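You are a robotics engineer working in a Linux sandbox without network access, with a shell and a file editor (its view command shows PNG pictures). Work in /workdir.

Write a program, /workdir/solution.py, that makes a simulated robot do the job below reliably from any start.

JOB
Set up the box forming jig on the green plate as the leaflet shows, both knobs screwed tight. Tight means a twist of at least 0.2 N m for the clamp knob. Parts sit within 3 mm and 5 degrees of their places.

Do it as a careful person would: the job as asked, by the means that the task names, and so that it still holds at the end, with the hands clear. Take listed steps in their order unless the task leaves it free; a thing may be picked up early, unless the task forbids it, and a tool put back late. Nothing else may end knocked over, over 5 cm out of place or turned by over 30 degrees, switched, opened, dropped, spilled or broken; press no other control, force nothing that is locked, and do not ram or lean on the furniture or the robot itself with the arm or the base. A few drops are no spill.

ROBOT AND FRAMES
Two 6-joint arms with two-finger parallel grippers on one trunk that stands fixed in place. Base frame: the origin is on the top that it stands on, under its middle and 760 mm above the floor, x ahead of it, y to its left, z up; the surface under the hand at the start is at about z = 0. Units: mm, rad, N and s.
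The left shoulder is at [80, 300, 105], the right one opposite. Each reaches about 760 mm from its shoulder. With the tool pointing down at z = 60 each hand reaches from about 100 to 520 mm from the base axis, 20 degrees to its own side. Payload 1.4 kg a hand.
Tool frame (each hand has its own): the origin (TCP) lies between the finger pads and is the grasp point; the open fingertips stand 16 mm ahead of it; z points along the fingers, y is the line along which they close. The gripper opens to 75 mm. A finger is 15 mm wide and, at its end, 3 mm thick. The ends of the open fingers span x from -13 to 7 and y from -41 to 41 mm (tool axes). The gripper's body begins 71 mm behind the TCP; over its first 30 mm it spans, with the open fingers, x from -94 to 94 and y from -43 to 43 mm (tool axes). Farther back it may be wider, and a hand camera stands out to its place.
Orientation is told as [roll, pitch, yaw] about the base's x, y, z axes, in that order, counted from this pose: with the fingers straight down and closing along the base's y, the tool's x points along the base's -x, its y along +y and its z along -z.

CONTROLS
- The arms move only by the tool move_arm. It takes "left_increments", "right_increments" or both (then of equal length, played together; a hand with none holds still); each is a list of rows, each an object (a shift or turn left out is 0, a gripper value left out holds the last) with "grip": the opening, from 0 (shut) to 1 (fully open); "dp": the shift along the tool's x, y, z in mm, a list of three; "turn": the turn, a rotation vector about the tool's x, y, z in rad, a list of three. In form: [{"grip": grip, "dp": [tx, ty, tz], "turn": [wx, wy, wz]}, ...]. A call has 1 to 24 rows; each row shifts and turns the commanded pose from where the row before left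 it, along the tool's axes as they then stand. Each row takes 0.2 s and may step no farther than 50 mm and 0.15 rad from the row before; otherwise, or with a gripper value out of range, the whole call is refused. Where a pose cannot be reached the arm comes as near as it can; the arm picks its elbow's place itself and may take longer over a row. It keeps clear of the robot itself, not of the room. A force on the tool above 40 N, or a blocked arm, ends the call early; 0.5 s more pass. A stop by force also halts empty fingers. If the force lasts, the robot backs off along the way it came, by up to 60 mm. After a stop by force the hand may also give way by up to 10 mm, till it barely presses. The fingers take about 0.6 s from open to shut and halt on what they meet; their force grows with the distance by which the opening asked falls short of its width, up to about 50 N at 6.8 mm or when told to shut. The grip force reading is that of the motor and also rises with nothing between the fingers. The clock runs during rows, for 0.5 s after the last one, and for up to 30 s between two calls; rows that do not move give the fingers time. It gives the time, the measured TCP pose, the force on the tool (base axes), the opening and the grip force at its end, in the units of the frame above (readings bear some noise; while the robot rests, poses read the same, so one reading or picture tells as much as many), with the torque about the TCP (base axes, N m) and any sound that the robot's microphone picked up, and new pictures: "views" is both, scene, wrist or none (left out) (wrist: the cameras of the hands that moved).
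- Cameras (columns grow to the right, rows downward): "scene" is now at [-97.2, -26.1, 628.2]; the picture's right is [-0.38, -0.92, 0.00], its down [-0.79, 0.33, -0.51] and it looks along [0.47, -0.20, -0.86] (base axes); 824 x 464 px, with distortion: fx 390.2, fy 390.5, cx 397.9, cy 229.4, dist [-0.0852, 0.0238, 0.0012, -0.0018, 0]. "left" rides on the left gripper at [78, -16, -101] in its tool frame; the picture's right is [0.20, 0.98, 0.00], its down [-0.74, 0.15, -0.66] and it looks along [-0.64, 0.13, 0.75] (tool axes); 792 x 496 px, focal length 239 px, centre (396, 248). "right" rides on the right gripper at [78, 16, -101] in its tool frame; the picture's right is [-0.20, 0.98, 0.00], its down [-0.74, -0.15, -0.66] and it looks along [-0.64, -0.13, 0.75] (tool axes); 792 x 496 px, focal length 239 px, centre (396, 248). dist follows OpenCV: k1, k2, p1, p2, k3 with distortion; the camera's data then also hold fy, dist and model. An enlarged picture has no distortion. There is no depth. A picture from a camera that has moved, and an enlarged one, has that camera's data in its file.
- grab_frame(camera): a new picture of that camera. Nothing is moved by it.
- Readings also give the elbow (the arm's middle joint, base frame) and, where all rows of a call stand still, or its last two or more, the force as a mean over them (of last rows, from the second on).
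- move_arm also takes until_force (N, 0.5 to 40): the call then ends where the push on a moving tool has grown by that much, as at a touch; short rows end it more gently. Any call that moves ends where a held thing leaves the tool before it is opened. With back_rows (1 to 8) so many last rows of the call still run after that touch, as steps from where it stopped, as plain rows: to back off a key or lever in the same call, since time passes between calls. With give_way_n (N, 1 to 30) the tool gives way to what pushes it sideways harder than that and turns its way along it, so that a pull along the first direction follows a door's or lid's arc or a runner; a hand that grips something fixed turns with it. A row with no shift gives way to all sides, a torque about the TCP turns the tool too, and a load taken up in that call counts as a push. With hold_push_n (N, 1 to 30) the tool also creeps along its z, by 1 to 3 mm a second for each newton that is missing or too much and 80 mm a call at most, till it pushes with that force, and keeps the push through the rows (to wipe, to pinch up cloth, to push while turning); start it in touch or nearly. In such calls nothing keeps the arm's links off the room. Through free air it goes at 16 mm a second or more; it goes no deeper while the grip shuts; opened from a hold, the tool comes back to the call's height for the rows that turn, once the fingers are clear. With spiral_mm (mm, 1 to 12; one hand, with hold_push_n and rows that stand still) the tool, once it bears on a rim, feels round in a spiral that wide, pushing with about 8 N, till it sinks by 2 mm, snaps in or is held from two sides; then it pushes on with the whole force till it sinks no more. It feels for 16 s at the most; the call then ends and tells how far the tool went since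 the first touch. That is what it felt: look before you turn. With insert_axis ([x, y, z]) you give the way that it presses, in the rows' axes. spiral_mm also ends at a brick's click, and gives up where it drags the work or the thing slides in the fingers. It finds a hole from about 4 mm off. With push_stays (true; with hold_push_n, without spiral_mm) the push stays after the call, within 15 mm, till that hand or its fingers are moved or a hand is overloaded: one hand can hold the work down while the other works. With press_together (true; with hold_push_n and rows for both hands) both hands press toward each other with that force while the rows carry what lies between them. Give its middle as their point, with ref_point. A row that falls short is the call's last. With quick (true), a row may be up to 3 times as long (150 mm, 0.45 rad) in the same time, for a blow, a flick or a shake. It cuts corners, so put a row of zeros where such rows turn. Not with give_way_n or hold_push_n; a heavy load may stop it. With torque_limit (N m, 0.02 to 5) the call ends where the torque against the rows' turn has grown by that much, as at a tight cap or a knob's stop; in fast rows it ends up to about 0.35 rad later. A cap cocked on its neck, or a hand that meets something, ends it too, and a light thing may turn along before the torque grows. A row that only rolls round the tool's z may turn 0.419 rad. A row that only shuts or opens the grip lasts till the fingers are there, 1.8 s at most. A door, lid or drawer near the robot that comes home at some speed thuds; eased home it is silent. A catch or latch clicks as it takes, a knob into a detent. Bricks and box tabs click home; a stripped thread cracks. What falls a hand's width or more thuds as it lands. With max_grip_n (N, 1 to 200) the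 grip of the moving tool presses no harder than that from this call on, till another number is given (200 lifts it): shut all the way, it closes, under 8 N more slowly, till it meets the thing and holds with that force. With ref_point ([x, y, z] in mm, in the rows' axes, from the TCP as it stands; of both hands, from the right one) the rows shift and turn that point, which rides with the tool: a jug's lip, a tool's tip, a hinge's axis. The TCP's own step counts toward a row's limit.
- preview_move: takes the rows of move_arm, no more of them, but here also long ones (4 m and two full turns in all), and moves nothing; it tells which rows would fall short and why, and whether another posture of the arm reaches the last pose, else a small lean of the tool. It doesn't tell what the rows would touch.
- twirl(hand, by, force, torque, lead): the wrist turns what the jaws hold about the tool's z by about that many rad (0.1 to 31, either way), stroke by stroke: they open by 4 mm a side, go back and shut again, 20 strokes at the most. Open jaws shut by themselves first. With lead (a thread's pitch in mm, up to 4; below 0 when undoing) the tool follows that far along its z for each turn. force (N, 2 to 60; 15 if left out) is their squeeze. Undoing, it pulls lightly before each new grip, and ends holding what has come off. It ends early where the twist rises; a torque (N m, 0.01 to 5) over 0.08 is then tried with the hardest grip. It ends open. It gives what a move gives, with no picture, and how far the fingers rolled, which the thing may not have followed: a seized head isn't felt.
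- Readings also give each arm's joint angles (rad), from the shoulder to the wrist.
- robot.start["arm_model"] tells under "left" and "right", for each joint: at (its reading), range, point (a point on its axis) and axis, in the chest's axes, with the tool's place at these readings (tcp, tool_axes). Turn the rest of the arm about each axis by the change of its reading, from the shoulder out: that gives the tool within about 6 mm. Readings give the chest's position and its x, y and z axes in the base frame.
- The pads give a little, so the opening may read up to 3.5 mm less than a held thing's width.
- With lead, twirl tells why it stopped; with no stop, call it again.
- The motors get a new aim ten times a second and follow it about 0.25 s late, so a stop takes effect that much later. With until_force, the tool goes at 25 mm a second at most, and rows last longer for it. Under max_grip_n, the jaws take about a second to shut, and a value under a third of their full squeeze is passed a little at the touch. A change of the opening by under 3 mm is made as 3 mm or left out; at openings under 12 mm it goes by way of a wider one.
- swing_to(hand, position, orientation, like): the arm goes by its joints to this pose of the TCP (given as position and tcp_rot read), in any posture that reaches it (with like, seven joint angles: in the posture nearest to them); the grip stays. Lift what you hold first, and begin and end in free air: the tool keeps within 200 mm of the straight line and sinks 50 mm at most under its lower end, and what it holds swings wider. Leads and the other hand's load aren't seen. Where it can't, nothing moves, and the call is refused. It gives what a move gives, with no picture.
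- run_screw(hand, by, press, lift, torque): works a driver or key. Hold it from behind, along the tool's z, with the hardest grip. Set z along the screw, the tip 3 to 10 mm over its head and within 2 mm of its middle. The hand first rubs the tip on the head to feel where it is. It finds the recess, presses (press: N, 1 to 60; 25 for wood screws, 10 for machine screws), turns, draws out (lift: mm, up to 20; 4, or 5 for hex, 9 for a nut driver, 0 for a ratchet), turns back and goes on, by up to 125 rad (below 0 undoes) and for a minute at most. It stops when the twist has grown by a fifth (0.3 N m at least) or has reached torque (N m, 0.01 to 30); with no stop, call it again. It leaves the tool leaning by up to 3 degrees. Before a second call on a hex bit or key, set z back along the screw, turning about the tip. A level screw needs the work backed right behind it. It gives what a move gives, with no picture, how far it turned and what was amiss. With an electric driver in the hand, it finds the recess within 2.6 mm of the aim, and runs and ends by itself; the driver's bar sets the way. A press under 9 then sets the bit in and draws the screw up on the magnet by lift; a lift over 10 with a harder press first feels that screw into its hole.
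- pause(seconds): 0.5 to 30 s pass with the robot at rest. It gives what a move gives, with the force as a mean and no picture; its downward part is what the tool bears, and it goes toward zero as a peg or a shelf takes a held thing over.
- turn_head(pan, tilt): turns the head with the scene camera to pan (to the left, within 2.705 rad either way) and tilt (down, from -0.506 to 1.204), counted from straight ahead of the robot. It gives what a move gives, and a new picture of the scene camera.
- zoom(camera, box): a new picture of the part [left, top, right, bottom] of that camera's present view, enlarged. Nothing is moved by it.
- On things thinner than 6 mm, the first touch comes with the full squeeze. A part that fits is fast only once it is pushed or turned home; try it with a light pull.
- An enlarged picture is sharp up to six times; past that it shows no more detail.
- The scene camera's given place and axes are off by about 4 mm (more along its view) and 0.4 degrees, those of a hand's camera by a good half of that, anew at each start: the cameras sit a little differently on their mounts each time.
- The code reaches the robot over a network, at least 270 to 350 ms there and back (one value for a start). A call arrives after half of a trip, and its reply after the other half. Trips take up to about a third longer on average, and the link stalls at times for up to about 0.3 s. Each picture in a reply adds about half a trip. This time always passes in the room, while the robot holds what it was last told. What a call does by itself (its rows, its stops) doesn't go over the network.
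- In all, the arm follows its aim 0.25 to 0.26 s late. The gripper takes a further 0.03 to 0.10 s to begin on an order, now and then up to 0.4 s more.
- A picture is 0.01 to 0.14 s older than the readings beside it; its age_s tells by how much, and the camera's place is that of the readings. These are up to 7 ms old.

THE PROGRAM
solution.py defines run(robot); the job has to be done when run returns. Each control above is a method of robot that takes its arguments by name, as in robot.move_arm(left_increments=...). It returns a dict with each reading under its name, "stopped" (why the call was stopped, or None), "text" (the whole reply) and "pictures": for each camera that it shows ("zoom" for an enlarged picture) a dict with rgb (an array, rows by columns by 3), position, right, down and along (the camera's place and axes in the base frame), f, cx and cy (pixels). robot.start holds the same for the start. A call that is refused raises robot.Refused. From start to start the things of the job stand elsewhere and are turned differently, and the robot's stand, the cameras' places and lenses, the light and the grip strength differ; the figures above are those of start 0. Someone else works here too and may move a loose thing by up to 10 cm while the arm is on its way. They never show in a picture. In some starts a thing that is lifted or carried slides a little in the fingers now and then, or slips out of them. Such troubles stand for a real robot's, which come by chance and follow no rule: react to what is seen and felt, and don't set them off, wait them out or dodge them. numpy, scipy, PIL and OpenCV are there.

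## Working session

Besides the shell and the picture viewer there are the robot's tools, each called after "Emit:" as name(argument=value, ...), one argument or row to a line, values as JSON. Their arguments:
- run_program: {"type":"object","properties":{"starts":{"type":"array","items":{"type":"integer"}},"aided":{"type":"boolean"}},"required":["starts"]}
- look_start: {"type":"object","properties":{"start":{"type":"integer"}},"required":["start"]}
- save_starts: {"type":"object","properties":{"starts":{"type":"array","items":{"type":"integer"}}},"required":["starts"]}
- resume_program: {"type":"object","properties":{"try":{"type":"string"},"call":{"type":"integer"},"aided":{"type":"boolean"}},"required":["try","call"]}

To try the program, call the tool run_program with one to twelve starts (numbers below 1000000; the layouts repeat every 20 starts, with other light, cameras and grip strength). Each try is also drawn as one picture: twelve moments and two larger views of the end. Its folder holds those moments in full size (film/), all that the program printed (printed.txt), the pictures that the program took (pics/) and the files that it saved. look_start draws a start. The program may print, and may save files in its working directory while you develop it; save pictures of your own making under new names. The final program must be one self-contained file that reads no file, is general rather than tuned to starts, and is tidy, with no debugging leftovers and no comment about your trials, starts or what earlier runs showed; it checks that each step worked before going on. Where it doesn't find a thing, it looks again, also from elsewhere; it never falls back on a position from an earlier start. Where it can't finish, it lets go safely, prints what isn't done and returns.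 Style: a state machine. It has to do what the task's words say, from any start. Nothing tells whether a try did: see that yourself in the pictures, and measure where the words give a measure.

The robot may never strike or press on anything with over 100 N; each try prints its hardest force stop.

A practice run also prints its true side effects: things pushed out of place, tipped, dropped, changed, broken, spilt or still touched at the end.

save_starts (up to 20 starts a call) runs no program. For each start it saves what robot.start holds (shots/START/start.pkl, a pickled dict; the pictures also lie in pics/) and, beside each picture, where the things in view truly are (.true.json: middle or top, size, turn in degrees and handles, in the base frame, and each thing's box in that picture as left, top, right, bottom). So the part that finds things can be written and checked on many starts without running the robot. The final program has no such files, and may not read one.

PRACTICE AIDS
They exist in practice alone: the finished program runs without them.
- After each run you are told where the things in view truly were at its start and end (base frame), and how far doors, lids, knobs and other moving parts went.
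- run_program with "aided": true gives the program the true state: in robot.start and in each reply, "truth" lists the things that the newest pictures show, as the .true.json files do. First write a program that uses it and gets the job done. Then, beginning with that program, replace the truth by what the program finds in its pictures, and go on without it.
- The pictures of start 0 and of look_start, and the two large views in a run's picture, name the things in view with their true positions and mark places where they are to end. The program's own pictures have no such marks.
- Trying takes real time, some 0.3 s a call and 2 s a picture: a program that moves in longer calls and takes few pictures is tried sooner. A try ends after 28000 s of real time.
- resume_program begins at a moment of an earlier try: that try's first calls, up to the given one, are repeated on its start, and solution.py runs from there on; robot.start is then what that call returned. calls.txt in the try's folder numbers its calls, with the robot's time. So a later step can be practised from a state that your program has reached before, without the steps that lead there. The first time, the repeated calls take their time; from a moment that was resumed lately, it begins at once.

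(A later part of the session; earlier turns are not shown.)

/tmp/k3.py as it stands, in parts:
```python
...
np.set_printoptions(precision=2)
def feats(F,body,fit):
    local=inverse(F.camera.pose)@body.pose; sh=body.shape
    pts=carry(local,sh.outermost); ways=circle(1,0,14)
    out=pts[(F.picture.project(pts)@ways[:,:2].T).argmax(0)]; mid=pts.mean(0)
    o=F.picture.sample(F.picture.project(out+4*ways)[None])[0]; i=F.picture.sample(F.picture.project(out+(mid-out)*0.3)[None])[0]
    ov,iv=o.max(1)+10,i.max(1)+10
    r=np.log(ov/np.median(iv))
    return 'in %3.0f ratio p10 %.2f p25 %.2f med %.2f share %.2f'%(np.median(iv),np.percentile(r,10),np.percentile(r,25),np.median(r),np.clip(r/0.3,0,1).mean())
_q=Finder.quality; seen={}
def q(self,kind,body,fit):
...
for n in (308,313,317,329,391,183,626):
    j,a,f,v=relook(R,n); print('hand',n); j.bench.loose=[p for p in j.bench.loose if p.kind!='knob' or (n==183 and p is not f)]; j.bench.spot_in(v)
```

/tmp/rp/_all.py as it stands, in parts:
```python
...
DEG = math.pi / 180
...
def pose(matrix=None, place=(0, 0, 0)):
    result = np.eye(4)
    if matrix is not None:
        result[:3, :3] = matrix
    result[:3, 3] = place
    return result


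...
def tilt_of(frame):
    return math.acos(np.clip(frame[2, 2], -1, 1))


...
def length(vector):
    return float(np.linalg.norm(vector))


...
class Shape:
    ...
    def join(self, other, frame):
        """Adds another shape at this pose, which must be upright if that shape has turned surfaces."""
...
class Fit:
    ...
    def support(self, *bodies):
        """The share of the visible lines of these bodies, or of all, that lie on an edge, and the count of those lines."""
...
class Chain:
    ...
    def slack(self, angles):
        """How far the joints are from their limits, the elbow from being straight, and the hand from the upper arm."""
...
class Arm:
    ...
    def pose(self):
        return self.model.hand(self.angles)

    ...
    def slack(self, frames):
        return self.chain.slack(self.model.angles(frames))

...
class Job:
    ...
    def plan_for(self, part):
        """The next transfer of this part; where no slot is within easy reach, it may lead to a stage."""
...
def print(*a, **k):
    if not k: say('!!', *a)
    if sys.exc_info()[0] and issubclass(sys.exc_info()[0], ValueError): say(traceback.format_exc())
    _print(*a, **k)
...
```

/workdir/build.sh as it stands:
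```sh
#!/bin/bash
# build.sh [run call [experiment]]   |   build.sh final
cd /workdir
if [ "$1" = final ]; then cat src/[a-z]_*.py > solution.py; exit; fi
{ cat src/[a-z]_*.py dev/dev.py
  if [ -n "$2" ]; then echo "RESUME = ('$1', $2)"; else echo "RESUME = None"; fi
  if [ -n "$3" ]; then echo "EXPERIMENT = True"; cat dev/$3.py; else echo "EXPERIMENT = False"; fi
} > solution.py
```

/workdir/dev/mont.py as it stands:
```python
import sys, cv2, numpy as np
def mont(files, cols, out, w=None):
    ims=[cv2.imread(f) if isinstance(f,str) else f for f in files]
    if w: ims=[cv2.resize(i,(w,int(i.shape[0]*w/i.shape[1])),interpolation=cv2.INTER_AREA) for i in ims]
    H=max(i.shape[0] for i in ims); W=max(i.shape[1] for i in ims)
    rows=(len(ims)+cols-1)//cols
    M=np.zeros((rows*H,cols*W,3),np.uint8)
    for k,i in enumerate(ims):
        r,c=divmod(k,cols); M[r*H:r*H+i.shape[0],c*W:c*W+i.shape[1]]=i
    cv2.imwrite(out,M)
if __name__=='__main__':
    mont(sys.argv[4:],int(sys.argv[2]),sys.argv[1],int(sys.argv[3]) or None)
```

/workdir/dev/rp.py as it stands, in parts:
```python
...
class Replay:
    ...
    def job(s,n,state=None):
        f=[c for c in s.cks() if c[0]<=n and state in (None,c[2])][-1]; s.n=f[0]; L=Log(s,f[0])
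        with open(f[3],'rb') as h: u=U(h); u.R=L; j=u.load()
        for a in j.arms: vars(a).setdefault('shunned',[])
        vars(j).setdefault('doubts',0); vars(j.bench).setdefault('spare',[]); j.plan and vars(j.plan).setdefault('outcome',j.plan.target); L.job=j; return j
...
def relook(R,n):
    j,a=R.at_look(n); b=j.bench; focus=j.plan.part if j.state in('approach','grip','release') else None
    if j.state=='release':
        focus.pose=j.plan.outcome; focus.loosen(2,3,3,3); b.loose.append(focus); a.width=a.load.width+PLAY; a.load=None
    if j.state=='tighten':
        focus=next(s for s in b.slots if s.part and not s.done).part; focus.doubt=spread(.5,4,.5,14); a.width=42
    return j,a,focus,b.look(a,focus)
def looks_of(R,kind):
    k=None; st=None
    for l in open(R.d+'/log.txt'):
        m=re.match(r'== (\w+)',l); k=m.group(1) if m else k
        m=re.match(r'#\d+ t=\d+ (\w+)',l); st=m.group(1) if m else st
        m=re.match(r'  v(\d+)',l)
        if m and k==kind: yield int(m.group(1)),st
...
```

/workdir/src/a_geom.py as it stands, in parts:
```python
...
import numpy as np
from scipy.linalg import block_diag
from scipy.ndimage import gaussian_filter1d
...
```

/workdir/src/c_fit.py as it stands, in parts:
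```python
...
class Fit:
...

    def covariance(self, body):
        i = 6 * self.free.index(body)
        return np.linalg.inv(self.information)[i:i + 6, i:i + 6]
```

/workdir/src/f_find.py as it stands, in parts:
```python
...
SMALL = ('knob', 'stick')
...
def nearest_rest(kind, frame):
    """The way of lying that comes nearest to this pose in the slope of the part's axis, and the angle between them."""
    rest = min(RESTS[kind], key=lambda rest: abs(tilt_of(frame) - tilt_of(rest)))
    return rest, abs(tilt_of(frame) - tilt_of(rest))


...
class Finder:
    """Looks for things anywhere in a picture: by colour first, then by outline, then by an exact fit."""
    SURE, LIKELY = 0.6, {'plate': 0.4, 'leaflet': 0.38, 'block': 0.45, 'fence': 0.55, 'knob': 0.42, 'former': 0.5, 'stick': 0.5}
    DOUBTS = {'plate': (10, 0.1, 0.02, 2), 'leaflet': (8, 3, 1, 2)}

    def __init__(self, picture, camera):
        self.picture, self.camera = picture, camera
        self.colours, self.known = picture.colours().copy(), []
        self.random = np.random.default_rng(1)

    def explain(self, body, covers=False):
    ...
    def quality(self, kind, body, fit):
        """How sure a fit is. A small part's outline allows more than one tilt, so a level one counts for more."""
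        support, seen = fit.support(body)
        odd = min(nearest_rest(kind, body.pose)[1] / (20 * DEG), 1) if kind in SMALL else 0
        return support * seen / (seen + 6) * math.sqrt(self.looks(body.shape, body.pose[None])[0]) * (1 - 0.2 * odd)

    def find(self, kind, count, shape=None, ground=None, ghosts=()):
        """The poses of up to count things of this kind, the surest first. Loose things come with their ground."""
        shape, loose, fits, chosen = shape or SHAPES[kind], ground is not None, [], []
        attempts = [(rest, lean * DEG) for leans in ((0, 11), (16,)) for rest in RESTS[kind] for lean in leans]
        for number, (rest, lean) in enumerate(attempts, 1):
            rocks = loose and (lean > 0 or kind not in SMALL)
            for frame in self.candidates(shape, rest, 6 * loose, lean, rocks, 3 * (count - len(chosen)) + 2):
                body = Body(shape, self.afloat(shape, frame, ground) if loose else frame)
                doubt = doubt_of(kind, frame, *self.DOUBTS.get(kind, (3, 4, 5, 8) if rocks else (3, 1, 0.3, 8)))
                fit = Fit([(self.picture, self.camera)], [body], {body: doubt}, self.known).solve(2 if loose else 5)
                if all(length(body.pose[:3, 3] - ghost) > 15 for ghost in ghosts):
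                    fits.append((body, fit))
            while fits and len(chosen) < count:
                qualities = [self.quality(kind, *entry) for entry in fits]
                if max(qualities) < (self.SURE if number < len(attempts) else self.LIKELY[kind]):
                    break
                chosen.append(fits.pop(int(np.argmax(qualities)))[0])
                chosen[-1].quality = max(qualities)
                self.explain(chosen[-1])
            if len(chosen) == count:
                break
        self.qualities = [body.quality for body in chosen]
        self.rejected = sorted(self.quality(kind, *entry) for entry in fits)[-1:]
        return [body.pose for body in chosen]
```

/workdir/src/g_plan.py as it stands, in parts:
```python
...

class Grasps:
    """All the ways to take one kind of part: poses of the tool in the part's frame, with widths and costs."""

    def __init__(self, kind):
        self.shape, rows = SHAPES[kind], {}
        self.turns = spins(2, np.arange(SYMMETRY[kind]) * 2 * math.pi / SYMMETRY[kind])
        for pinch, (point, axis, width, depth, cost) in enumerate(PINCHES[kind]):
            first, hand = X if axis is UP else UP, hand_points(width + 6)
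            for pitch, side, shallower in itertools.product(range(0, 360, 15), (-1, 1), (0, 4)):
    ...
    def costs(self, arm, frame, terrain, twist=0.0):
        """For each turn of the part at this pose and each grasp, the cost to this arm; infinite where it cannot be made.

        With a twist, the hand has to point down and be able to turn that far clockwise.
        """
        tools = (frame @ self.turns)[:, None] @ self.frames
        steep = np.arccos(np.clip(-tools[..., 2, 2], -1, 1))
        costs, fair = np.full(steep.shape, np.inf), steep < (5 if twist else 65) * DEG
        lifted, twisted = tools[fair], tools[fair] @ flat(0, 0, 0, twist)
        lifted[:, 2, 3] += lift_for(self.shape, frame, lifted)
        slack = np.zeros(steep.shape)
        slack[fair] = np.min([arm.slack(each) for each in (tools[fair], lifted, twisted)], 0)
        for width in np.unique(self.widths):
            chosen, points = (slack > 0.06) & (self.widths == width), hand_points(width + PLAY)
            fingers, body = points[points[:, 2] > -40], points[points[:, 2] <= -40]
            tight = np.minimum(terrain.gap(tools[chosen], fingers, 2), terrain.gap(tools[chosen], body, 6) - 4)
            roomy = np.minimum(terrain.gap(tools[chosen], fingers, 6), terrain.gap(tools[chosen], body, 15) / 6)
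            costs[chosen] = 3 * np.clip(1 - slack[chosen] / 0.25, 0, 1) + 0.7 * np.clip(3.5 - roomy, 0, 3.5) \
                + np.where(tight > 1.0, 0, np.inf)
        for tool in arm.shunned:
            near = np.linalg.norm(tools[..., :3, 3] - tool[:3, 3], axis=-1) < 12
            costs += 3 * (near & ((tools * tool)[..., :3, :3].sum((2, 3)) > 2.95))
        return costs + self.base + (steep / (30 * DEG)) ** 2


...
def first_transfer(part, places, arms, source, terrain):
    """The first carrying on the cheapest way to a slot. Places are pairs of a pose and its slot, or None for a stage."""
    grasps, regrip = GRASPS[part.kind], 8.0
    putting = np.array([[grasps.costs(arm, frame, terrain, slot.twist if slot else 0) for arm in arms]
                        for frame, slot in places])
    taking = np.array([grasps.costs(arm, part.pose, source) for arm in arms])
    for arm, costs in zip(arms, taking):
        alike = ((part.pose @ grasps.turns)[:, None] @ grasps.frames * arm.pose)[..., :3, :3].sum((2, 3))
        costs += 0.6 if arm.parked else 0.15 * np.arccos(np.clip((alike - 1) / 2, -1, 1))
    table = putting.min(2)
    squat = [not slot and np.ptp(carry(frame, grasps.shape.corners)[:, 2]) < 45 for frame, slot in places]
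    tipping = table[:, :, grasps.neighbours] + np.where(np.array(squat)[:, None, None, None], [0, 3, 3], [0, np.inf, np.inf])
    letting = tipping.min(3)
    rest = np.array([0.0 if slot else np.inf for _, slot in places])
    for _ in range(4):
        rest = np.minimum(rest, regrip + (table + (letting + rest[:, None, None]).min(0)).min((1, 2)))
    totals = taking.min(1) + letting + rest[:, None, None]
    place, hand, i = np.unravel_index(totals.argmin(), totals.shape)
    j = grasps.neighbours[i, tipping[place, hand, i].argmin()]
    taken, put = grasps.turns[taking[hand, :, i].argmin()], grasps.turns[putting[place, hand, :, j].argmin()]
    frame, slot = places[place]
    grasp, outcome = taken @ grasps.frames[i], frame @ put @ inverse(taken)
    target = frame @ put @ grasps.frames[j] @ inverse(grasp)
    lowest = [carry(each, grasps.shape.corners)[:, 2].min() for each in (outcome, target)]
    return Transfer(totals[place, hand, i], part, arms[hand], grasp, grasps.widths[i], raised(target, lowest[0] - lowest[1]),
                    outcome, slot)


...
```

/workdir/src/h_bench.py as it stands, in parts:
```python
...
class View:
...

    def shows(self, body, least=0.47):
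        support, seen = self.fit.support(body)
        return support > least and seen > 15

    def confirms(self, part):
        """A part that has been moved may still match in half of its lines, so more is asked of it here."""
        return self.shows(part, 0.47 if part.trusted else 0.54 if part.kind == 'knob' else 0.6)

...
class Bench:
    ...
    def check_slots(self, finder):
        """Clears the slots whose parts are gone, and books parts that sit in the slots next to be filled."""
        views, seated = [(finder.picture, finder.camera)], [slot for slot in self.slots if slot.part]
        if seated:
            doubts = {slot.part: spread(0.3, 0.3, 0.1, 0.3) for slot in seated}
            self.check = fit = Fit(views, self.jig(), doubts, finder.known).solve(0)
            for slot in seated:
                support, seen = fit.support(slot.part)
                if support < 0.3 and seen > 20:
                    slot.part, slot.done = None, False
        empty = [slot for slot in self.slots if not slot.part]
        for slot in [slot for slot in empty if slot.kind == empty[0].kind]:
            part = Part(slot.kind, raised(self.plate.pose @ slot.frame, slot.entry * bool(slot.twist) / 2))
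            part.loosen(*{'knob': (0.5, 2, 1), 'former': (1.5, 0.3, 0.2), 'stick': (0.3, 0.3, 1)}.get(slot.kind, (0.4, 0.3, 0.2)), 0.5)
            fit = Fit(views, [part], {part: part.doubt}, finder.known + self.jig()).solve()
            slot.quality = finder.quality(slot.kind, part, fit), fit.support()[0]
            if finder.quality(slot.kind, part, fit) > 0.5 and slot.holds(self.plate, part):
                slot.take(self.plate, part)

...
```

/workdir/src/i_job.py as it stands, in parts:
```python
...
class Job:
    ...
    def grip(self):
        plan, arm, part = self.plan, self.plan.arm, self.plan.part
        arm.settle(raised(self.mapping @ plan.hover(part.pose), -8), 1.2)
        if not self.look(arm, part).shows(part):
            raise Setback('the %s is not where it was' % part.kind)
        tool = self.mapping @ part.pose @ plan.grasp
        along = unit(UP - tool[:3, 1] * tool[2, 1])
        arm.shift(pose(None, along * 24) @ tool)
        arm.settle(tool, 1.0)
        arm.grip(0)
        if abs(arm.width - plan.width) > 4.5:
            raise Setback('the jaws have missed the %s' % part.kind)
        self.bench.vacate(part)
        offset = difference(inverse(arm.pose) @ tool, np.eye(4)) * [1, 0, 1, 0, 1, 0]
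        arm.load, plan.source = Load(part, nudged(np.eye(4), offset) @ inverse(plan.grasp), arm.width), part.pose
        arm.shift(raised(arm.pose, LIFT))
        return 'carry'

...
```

```bash
cd /workdir && python3 - <<'E'
s=open('/tmp/k3.py').read()
a=s.index('def feats'); b=s.index('_q=Finder')
s=s[:a]+'''from scipy.linalg import eigh
def weakest(fit,body):
    A=B=np.zeros((2,2))
    for s in fit.sights:
        if s.body is body: A=A+(s.normal.T*s.weight*s.sure)@s.normal; B=B+(s.normal.T*s.weight)@s.normal
    return eigh(A,B+1e-3*np.eye(2))[0][0]
def feats(F,body,fit): return 'weak %.2f'%weakest(fit,body)
'''+s[b:]
s=s.replace("v>0.36","v>0.41").replace("print('hand',n);","print('hand',n,'focus sup %.2f weak %.2f'%(v.fit.support(f)[0],weakest(v.fit,f)));")
s+='''
for d in ('020_start77','020_start66','020_start75'):
    R=Replay(d)
    for n,st in list(looks_of(R,'knob'))[:40]:
        if st in('approach','grip') and (d!='020_start75' or n>500):
            j,a,f,v=relook(R,n); print('look',d,n,'t%.0f sup %.2f weak %.2f'%(tilt_of(f.pose)/DEG,v.fit.support(f)[0],weakest(v.fit,f)))
'''
open('/tmp/k4.py','w').write(s)
E
sed -i 's/(3, 4, 5, 8) if rocks else (3, 1, 0.3, 8)/(3, 4, 5, 8) if rocks else (3, 1 if kind == '"'stick'"' else 4, 0.3, 8)/' src/f_find.py; python3 /tmp/k4.py 2>&1 | awk '{k=$1 $2 $3; if(!(k in s) || $1=="hand"){print}; s[k]=1}' | head -70
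```

```text
survey 331
    [ 187. -349.   20.] t 90 q 0.48 sup 0.60 looks 0.74 weak 0.58
    [326. 149.  21.] t 75 q 0.44 sup 0.61 looks 0.84 weak 0.34
    [329. 151.  17.] t 76 q 0.44 sup 0.61 looks 0.83 weak 0.35
    [322. 169.  25.] t106 q 0.42 sup 0.58 looks 0.90 weak 0.39
    [324. 170.  23.] t106 q 0.42 sup 0.58 looks 0.90 weak 0.38
    [325. 149.  21.] t 76 q 0.45 sup 0.62 looks 0.85 weak 0.33
search 382
    [333. 154.  20.] t 82 q 0.44 sup 0.58 looks 0.81 weak 0.37
hand 308 focus sup 0.45 weak 0.24
    [391. 154.  25.] t 90 q 0.43 sup 0.50 looks 0.86 weak 0.22
    [386. 173.  22.] t 87 q 0.45 sup 0.56 looks 0.85 weak 0.42
    [343. 176.  29.] t 94 q 0.44 sup 0.57 looks 0.77 weak 0.49
    [390. 154.  28.] t 89 q 0.44 sup 0.52 looks 0.86 weak 0.30
hand 313 focus sup 0.45 weak 0.24
    [392. 157.  26.] t 90 q 0.42 sup 0.51 looks 0.81 weak 0.20
    [386. 178.  27.] t 90 q 0.47 sup 0.59 looks 0.76 weak 0.54
    [392. 157.  27.] t 89 q 0.42 sup 0.51 looks 0.82 weak 0.23
    [348. 159.  12.] t 92 q 0.44 sup 0.56 looks 0.75 weak 0.26
hand 317 focus sup 0.50 weak 0.33
    [191. 131.  22.] t 90 q 0.43 sup 0.58 looks 0.79 weak 0.36
    [190. 130.  20.] t 90 q 0.42 sup 0.56 looks 0.79 weak 0.37
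    [393. 159.  27.] t 90 q 0.46 sup 0.52 looks 0.92 weak 0.21
    [339. 161.  19.] t 90 q 0.41 sup 0.52 looks 0.74 weak 0.28
    [351. 160.  34.] t 89 q 0.46 sup 0.56 looks 0.81 weak 0.40
    [188. 130.  17.] t 90 q 0.42 sup 0.56 looks 0.78 weak 0.39
    [193. 131.  24.] t 90 q 0.45 sup 0.60 looks 0.78 weak 0.41
    [339. 161.  20.] t 86 q 0.43 sup 0.56 looks 0.74 weak 0.30
hand 329 focus sup 0.63 weak 0.55
    [ 175. -340.   16.] t 90 q 0.45 sup 0.55 looks 0.80 weak 0.54
    [ 192. -352.   14.] t101 q 0.41 sup 0.57 looks 0.80 weak 0.51
hand 391 focus sup 0.45 weak 0.26
    [339. 175.  30.] t 90 q 0.43 sup 0.52 looks 0.83 weak 0.32
    [392. 154.  25.] t 90 q 0.42 sup 0.49 looks 0.87 weak 0.21
    [341. 174.  30.] t 86 q 0.42 sup 0.52 looks 0.83 weak 0.26
hand 183 focus sup 0.74 weak 0.72
    [ 216. -398.   10.] t  0 q 0.68 sup 0.74 looks 0.99 weak 0.71
    [ 216. -397.   10.] t  0 q 0.68 sup 0.74 looks 0.99 weak 0.71
hand 626 focus sup 0.77 weak 0.76
    [ 291. -203.    9.] t  0 q 0.60 sup 0.77 looks 0.72 weak 0.76
look 020_start77 167 t0 sup 0.77 weak 0.75
look 020_start77 171 t0 sup 0.76 weak 0.74
look 020_start77 289 t90 sup 0.60 weak 0.53
look 020_start77 292 t90 sup 0.62 weak 0.53
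look 020_start77 333 t90 sup 0.73 weak 0.72
look 020_start77 336 t90 sup 0.76 weak 0.74
look 020_start77 371 t0 sup 0.75 weak 0.72
look 020_start77 375 t0 sup 0.73 weak 0.70
look 020_start66 249 t0 sup 0.75 weak 0.73
look 020_start66 252 t0 sup 0.76 weak 0.74
look 020_start66 368 t0 sup 0.73 weak 0.70
look 020_start66 371 t0 sup 0.63 weak 0.60
look 020_start75 543 t90 sup 0.62 weak 0.55
look 020_start75 546 t90 sup 0.60 weak 0.53
```

```bash
cd /workdir && python3 - <<'E'
p='src/c_fit.py'; s=open(p).read()
s=s.replace("""    def covariance(self, body):""","""    def closure(self, body):
        \"\"\"The support of a body's lines in the direction in which it is weakest; a mere band or shadow has little.\"\"\"
        found, total = np.zeros((2, 2)), np.eye(2) * 0.5
        for sight in self.sights:
            if sight.body is body:
                found += (sight.normal.T * sight.weight * sight.sure) @ sight.normal
                total += (sight.normal.T * sight.weight) @ sight.normal
        return eigh(found, total)[0][0]

    def covariance(self, body):""")
open(p,'w').write(s)
p='src/a_geom.py'; s=open(p).read()
s=s.replace("import block_diag","import block_diag, eigh")
open(p,'w').write(s)
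E
cat > /tmp/k5.py <<'E'
exec(open('/workdir/dev/rp.py').read())
res={}
for d in sys.argv[1:]:
    R=Replay(d)
    for kind in ('block','fence','former','stick'):
        for n,st in list(looks_of(R,kind)):
            if st=='approach':
                j,a,f,v=relook(R,n); res.setdefault(kind,[]).append((v.fit.support(f)[0],v.fit.closure(f)))
for k,v in res.items(): print(k,' '.join('%.0f/%.0f'%(100*a,100*b) for a,b in v))
E
(python3 /tmp/k5.py 020_start72 020_start44 018_start44 020_start74 > out/k5a.txt 2>&1 &) ; python3 /tmp/k5.py 020_start77 020_start66 020_start65 020_start69; sleep 10; cat out/k5a.txt
```

```text
block 77/75 77/76 80/79 78/74 77/76 18/8 74/72 81/79 75/72 76/74 79/76 79/78 79/76 79/77 81/80 81/79 79/76
fence 85/83 85/84 82/81 82/79 82/79 78/77 77/75 84/82 83/81 84/83 83/82 84/83
former 81/80 80/74 82/81 78/77 82/80
stick 78/77 79/78 75/74 75/74 75/73
block 78/77 77/76 80/77 81/79 79/77 81/80 80/78 79/77 79/78 80/79 74/68 7/4 78/75 77/76 80/77 79/76 77/76
fence 85/83 74/72 85/84 71/69 71/70 84/81 71/70 84/82 75/73 84/82 72/71 84/81 74/71 68/65 85/84 71/70 82/80 81/73 82/79 82/79 80/74 78/78 84/82 86/84 80/79
former 80/77 79/78 79/78 80/78
stick 79/77 76/75 75/75 25/20 42/35 35/32 44/39 44/40 42/37 31/17 48/32 44/39 76/74
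```

```bash
cd /workdir && python3 - <<'E'
p='src/g_plan.py'; s=open(p).read()
s=s.replace("""class Grasps:""","""def shortfall(value, wish, least):
    \"\"\"Nothing above the wish, growing to one at the least value, and infinite below that.\"\"\"
    return np.where(value < least, np.inf, np.maximum(wish - value, 0) / (wish - least))


class Grasps:""")
s=s.replace("(slack > 0.06) & (self.widths","(slack > 0.04) & (self.widths")
s=s.replace("""            costs[chosen] = 3 * np.clip(1 - slack[chosen] / 0.25, 0, 1) + 0.7 * np.clip(3.5 - roomy, 0, 3.5) \\
                + np.where(tight > 1.0, 0, np.inf)
""","""            costs[chosen] = 2.5 * shortfall(slack[chosen], 0.25, 0.04) + 5 * shortfall(slack[chosen], 0.11, 0.04) \\
                + 0.7 * np.clip(3.5 - roomy, 0, 3.5) + 6 * shortfall(tight, 1.5, -3)
""")
s=s.replace("costs += 0.6 if arm.parked else","costs += 0.6 + 2 * part.trusted if arm.parked else")
open(p,'w').write(s)

p='src/f_find.py'; s=open(p).read()
s=s.replace("""        support, seen = fit.support(body)
        odd = min(nearest_rest(kind, body.pose)[1] / (20 * DEG), 1) if kind in SMALL else 0
        return support * seen / (seen + 6) * math.sqrt(self.looks(body.shape, body.pose[None])[0]) * (1 - 0.2 * odd)
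""","""        odd = min(nearest_rest(kind, body.pose)[1] / (20 * DEG), 1) if kind in SMALL else 0
        seen, looks = fit.support(body)[1], self.looks(body.shape, body.pose[None])[0]
        return fit.closure(body) * seen / (seen + 6) * math.sqrt(looks) * (1 - 0.2 * odd)
""")
s=s.replace("""                if all(length(body.pose[:3, 3] - ghost) > 15 for ghost in ghosts):
                    fits.append((body, fit))
            while fits and len(chosen) < count:
                qualities = [self.quality(kind, *entry) for entry in fits]
""","""                fits.append((body, fit))
            while fits and len(chosen) < count:
                qualities = [self.quality(kind, body, fit) - 0.08 * sum(length(body.pose[:3, 3] - ghost) < 20 for ghost in ghosts)
                             for body, fit in fits]
""")
s=s.replace("""the surest first. Loose things come with their ground.\"\"\"""","""the surest first.

        Loose things come with their ground. Ghosts are places where a part was thought to be, but was not.
        \"\"\"""")
s=s.replace("""    SURE, LIKELY = 0.6, {'plate': 0.4, 'leaflet': 0.38, 'block': 0.45, 'fence': 0.55, 'knob': 0.42, 'former': 0.5, 'stick': 0.5}""",
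"""    SURE = 0.57
    LIKELY = {'plate': 0.37, 'leaflet': 0.33, 'block': 0.4, 'fence': 0.5, 'knob': 0.37, 'former': 0.45, 'stick': 0.42}""")
open(p,'w').write(s)

p='src/h_bench.py'; s=open(p).read()
s=s.replace("""        return self.shows(part, 0.47 if part.trusted else 0.54 if part.kind == 'knob' else 0.6)""",
"""        return self.shows(part) and self.fit.closure(part) > (0.42 if part.trusted else 0.47 if part.kind == 'knob' else 0.55)""")
s=s.replace("""    def shows(self, body, least=0.47):
        support, seen = self.fit.support(body)
        return support > least and seen > 15""","""    def shows(self, body):
        support, seen = self.fit.support(body)
        return support > 0.47 and seen > 15""")
s=s.replace("finder.quality(slot.kind, part, fit) > 0.5 and","finder.quality(slot.kind, part, fit) > 0.45 and")
open(p,'w').write(s)

p='src/i_job.py'; s=open(p).read()
s=s.replace("""        if abs(arm.width - plan.width) > 4.5:
            raise""","""        if abs(arm.width - plan.width) > 4.5:
            self.bench.ghosts.append(part.pose[:3, 3])
            raise""")
open(p,'w').write(s)
E
grep -H -B12 "left the tool" runs/0*/log.txt | grep "==\|left the tool\|#[0-9]* t=" | cut -c1-120 | awk '/==/{a=$0} /t=/{b=$0} /left the tool/{print a; print b; print}' | tail -20
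cd dev; (timeout 560 python3 f3.py 020 > ../out/f17.txt 2>&1 &); timeout 560 python3 f3.py 018 2>&1 | cut -c1-160; sleep 20; cut -c1-160 ../out/f17.txt
```

```text
runs/016_start1/log.txt-#549 t=1001 thread
runs/016_start1/log.txt:   #554 move_arm {'stopped': 'stopped in row 5 (right hand): the held thing left the tool; the c
runs/020_start44/log.txt-== fence left cost 2.4 w 30 steep 15 from [394.6 191.2   8.2] to [ 254.1 -134.2    8. ] slot 0.
runs/020_start44/log.txt-#158 t=280 grip
runs/020_start44/log.txt:   #167 move_arm stopped in row 3 (left hand): the held thing left the tool; the commanded pose
runs/020_start66/log.txt-== fence right cost 0.6 w 30 steep 1 from [ 296.7 -107.9    8.8] to [ 365.7 -106.6    8. ] slot
runs/020_start66/log.txt-#208 t=374 grip
runs/020_start66/log.txt:   #214 move_arm stopped in row 4 (right hand): the held thing left the tool; the commanded pos
runs/020_start77/log.txt-== former right cost 0.3 w 20 steep 2 from [ 370.1 -338.6    4. ] to [293.7 -53.3   8. ] slot 0
runs/020_start77/log.txt-#502 t=953 grip
runs/020_start77/log.txt:   #508 move_arm stopped in row 3 (right hand): the held thing left the tool; the commanded pos
42 17s leaflet [(([418., -83.]), -1, [0.53, 0.07])] PL1.00 BL.63.65.59.63 FE.75.72 FO.75 KN.69.65 ST.58
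43 23s leaflet [(([425.,  12.]), -1, [0.54, 0.06])] PL1.00 BL.70.70.69.67 FE.73.72 FO.76 KN.70.69 ST.56
44 17s leaflet [(([417.,  24.]), 1, [0.52, 0.11])] PL1.00 BL.74.73.70.68 FE.74.71 FO.63 KN.68.66 ST.58
47 17s leaflet [(([421., -81.]), 1, [0.51, 0.09])] PL1.00 BL.74.72.69.66 FE.72.72 FO.78 KN.69.65 ST.62
50 18s leaflet [(([419., -79.]), -1, [0.51, 0.07])] PL1.00 BL.74.68.68.66 FE.74.70 FO.73 KN.72.70 ST.64
51 16s leaflet [(([419., -74.]), -1, [0.52, 0.15])] PL1.00 BL.75.73.72.71 FE.75.67 FO.72 KN.67.65 ST.60
53 33s leaflet [(([418., -89.]), 1, [0.49, 0.08])] PL1.00 BL.59.59.70.57!![ -9. -11.  14.] y1 t2/0  FE.75.72 FO.72 KN.69.68 ST.59
57 32s leaflet [(([417.,  10.]), 1, [0.54, 0.06])] PL1.00 BL.68.65.66.64 FE.74.70 FO.72 KN.68.50 ST.53
44 18s leaflet [(([417.,  27.]), 0, [0.56, 0.07])] PL1.00 BL.75.74.70.68 FE.75.70 FO.63 KN.67.66 ST.59
65 26s leaflet [(([417., -31.]), -1, [0.47, 0.09])] PL1.00 BL.69.70.64.64 FE.73.65 FO.71 KN.64.51 ST ?q0.60[ 211. -401.   55.]
66 23s leaflet [(([424., -33.]), 1, [0.49, 0.09])] PL1.00 BL.75.73.72.71 FE.75.70 FO.58 KN.67.64 ST ?q0.51[ 223. -405.   55.]
69 23s leaflet [(([423., -31.]), -1, [0.47, 0.07])] PL1.00 BL.70.66.66.62 FE.75.65 FO.63 KN.69.64 ST ?q0.56[ 215. -401.   56.]
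72 21s leaflet [(([410., -78.]), 1, [0.52, 0.07])] PL1.00 BL.73.70.64.63 FE.74.73 FO.64 KN.71.69 ST.55
74 22s leaflet [(([417., -80.]), 1, [0.5, 0.08])] PL1.00 BL.74.73.69.65 FE.75.73 FO.68 KN.64.60 ST.57!![ 5. -7. -5.] y0 t6/0 
75 29s leaflet [(([424., -82.]), -1, [0.49, 0.07])] PL1.00 BL.71.71.66.63 FE.74.69 FO.63 KN ?q0.60[ 218. -398.   16.] ?q0.47[ 178. -346.   21.] ST.61
77 23s leaflet [(([424.,  22.]), -1, [0.57, 0.03])] PL1.00 BL.65.67.61.62 FE.76.72 FO.70 KN.63.48 ST.53
```

```bash
cd /workdir && ./build.sh && python3 -c "import solution" && cat > /tmp/g2.py <<'E'
exec(open('/workdir/dev/rp.py').read())
for d,n,st,kind in (('020_start75',329,'recover','knob'),('020_start75',353,'recover','knob'),('020_start75',473,'recover','knob'),('020_start72',154,'choose','fence')):
    R=Replay(d); j=R.job(n,st); part=[p for p in j.bench.loose if p.kind==kind][0]; seq=[]
    for a in j.arms: a.shunned=[]
    for step in range(5):
        p=j.plan_for(part)
        if not p: seq.append('X'); break
        seq.append('%s %.1f slack %.2f'%(p.arm.name,p.cost,p.arm.slack(part.pose@p.grasp)))
        if p.slot: break
        part.pose=p.outcome
    print(d,n,seq)
E
python3 /tmp/g2.py
```

```text
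020_start75 329 ['right 33.4 slack 0.18', 'right 18.1 slack 0.36', 'right 0.0 slack 0.61']
020_start75 353 ['right 33.3 slack 0.17', 'right 18.1 slack 0.36', 'right 0.0 slack 0.61']
020_start75 473 ['right 33.5 slack 0.14', 'right 18.1 slack 0.37', 'right 0.0 slack 0.62']
020_start72 154 ['right 12.6 slack 0.46']
```

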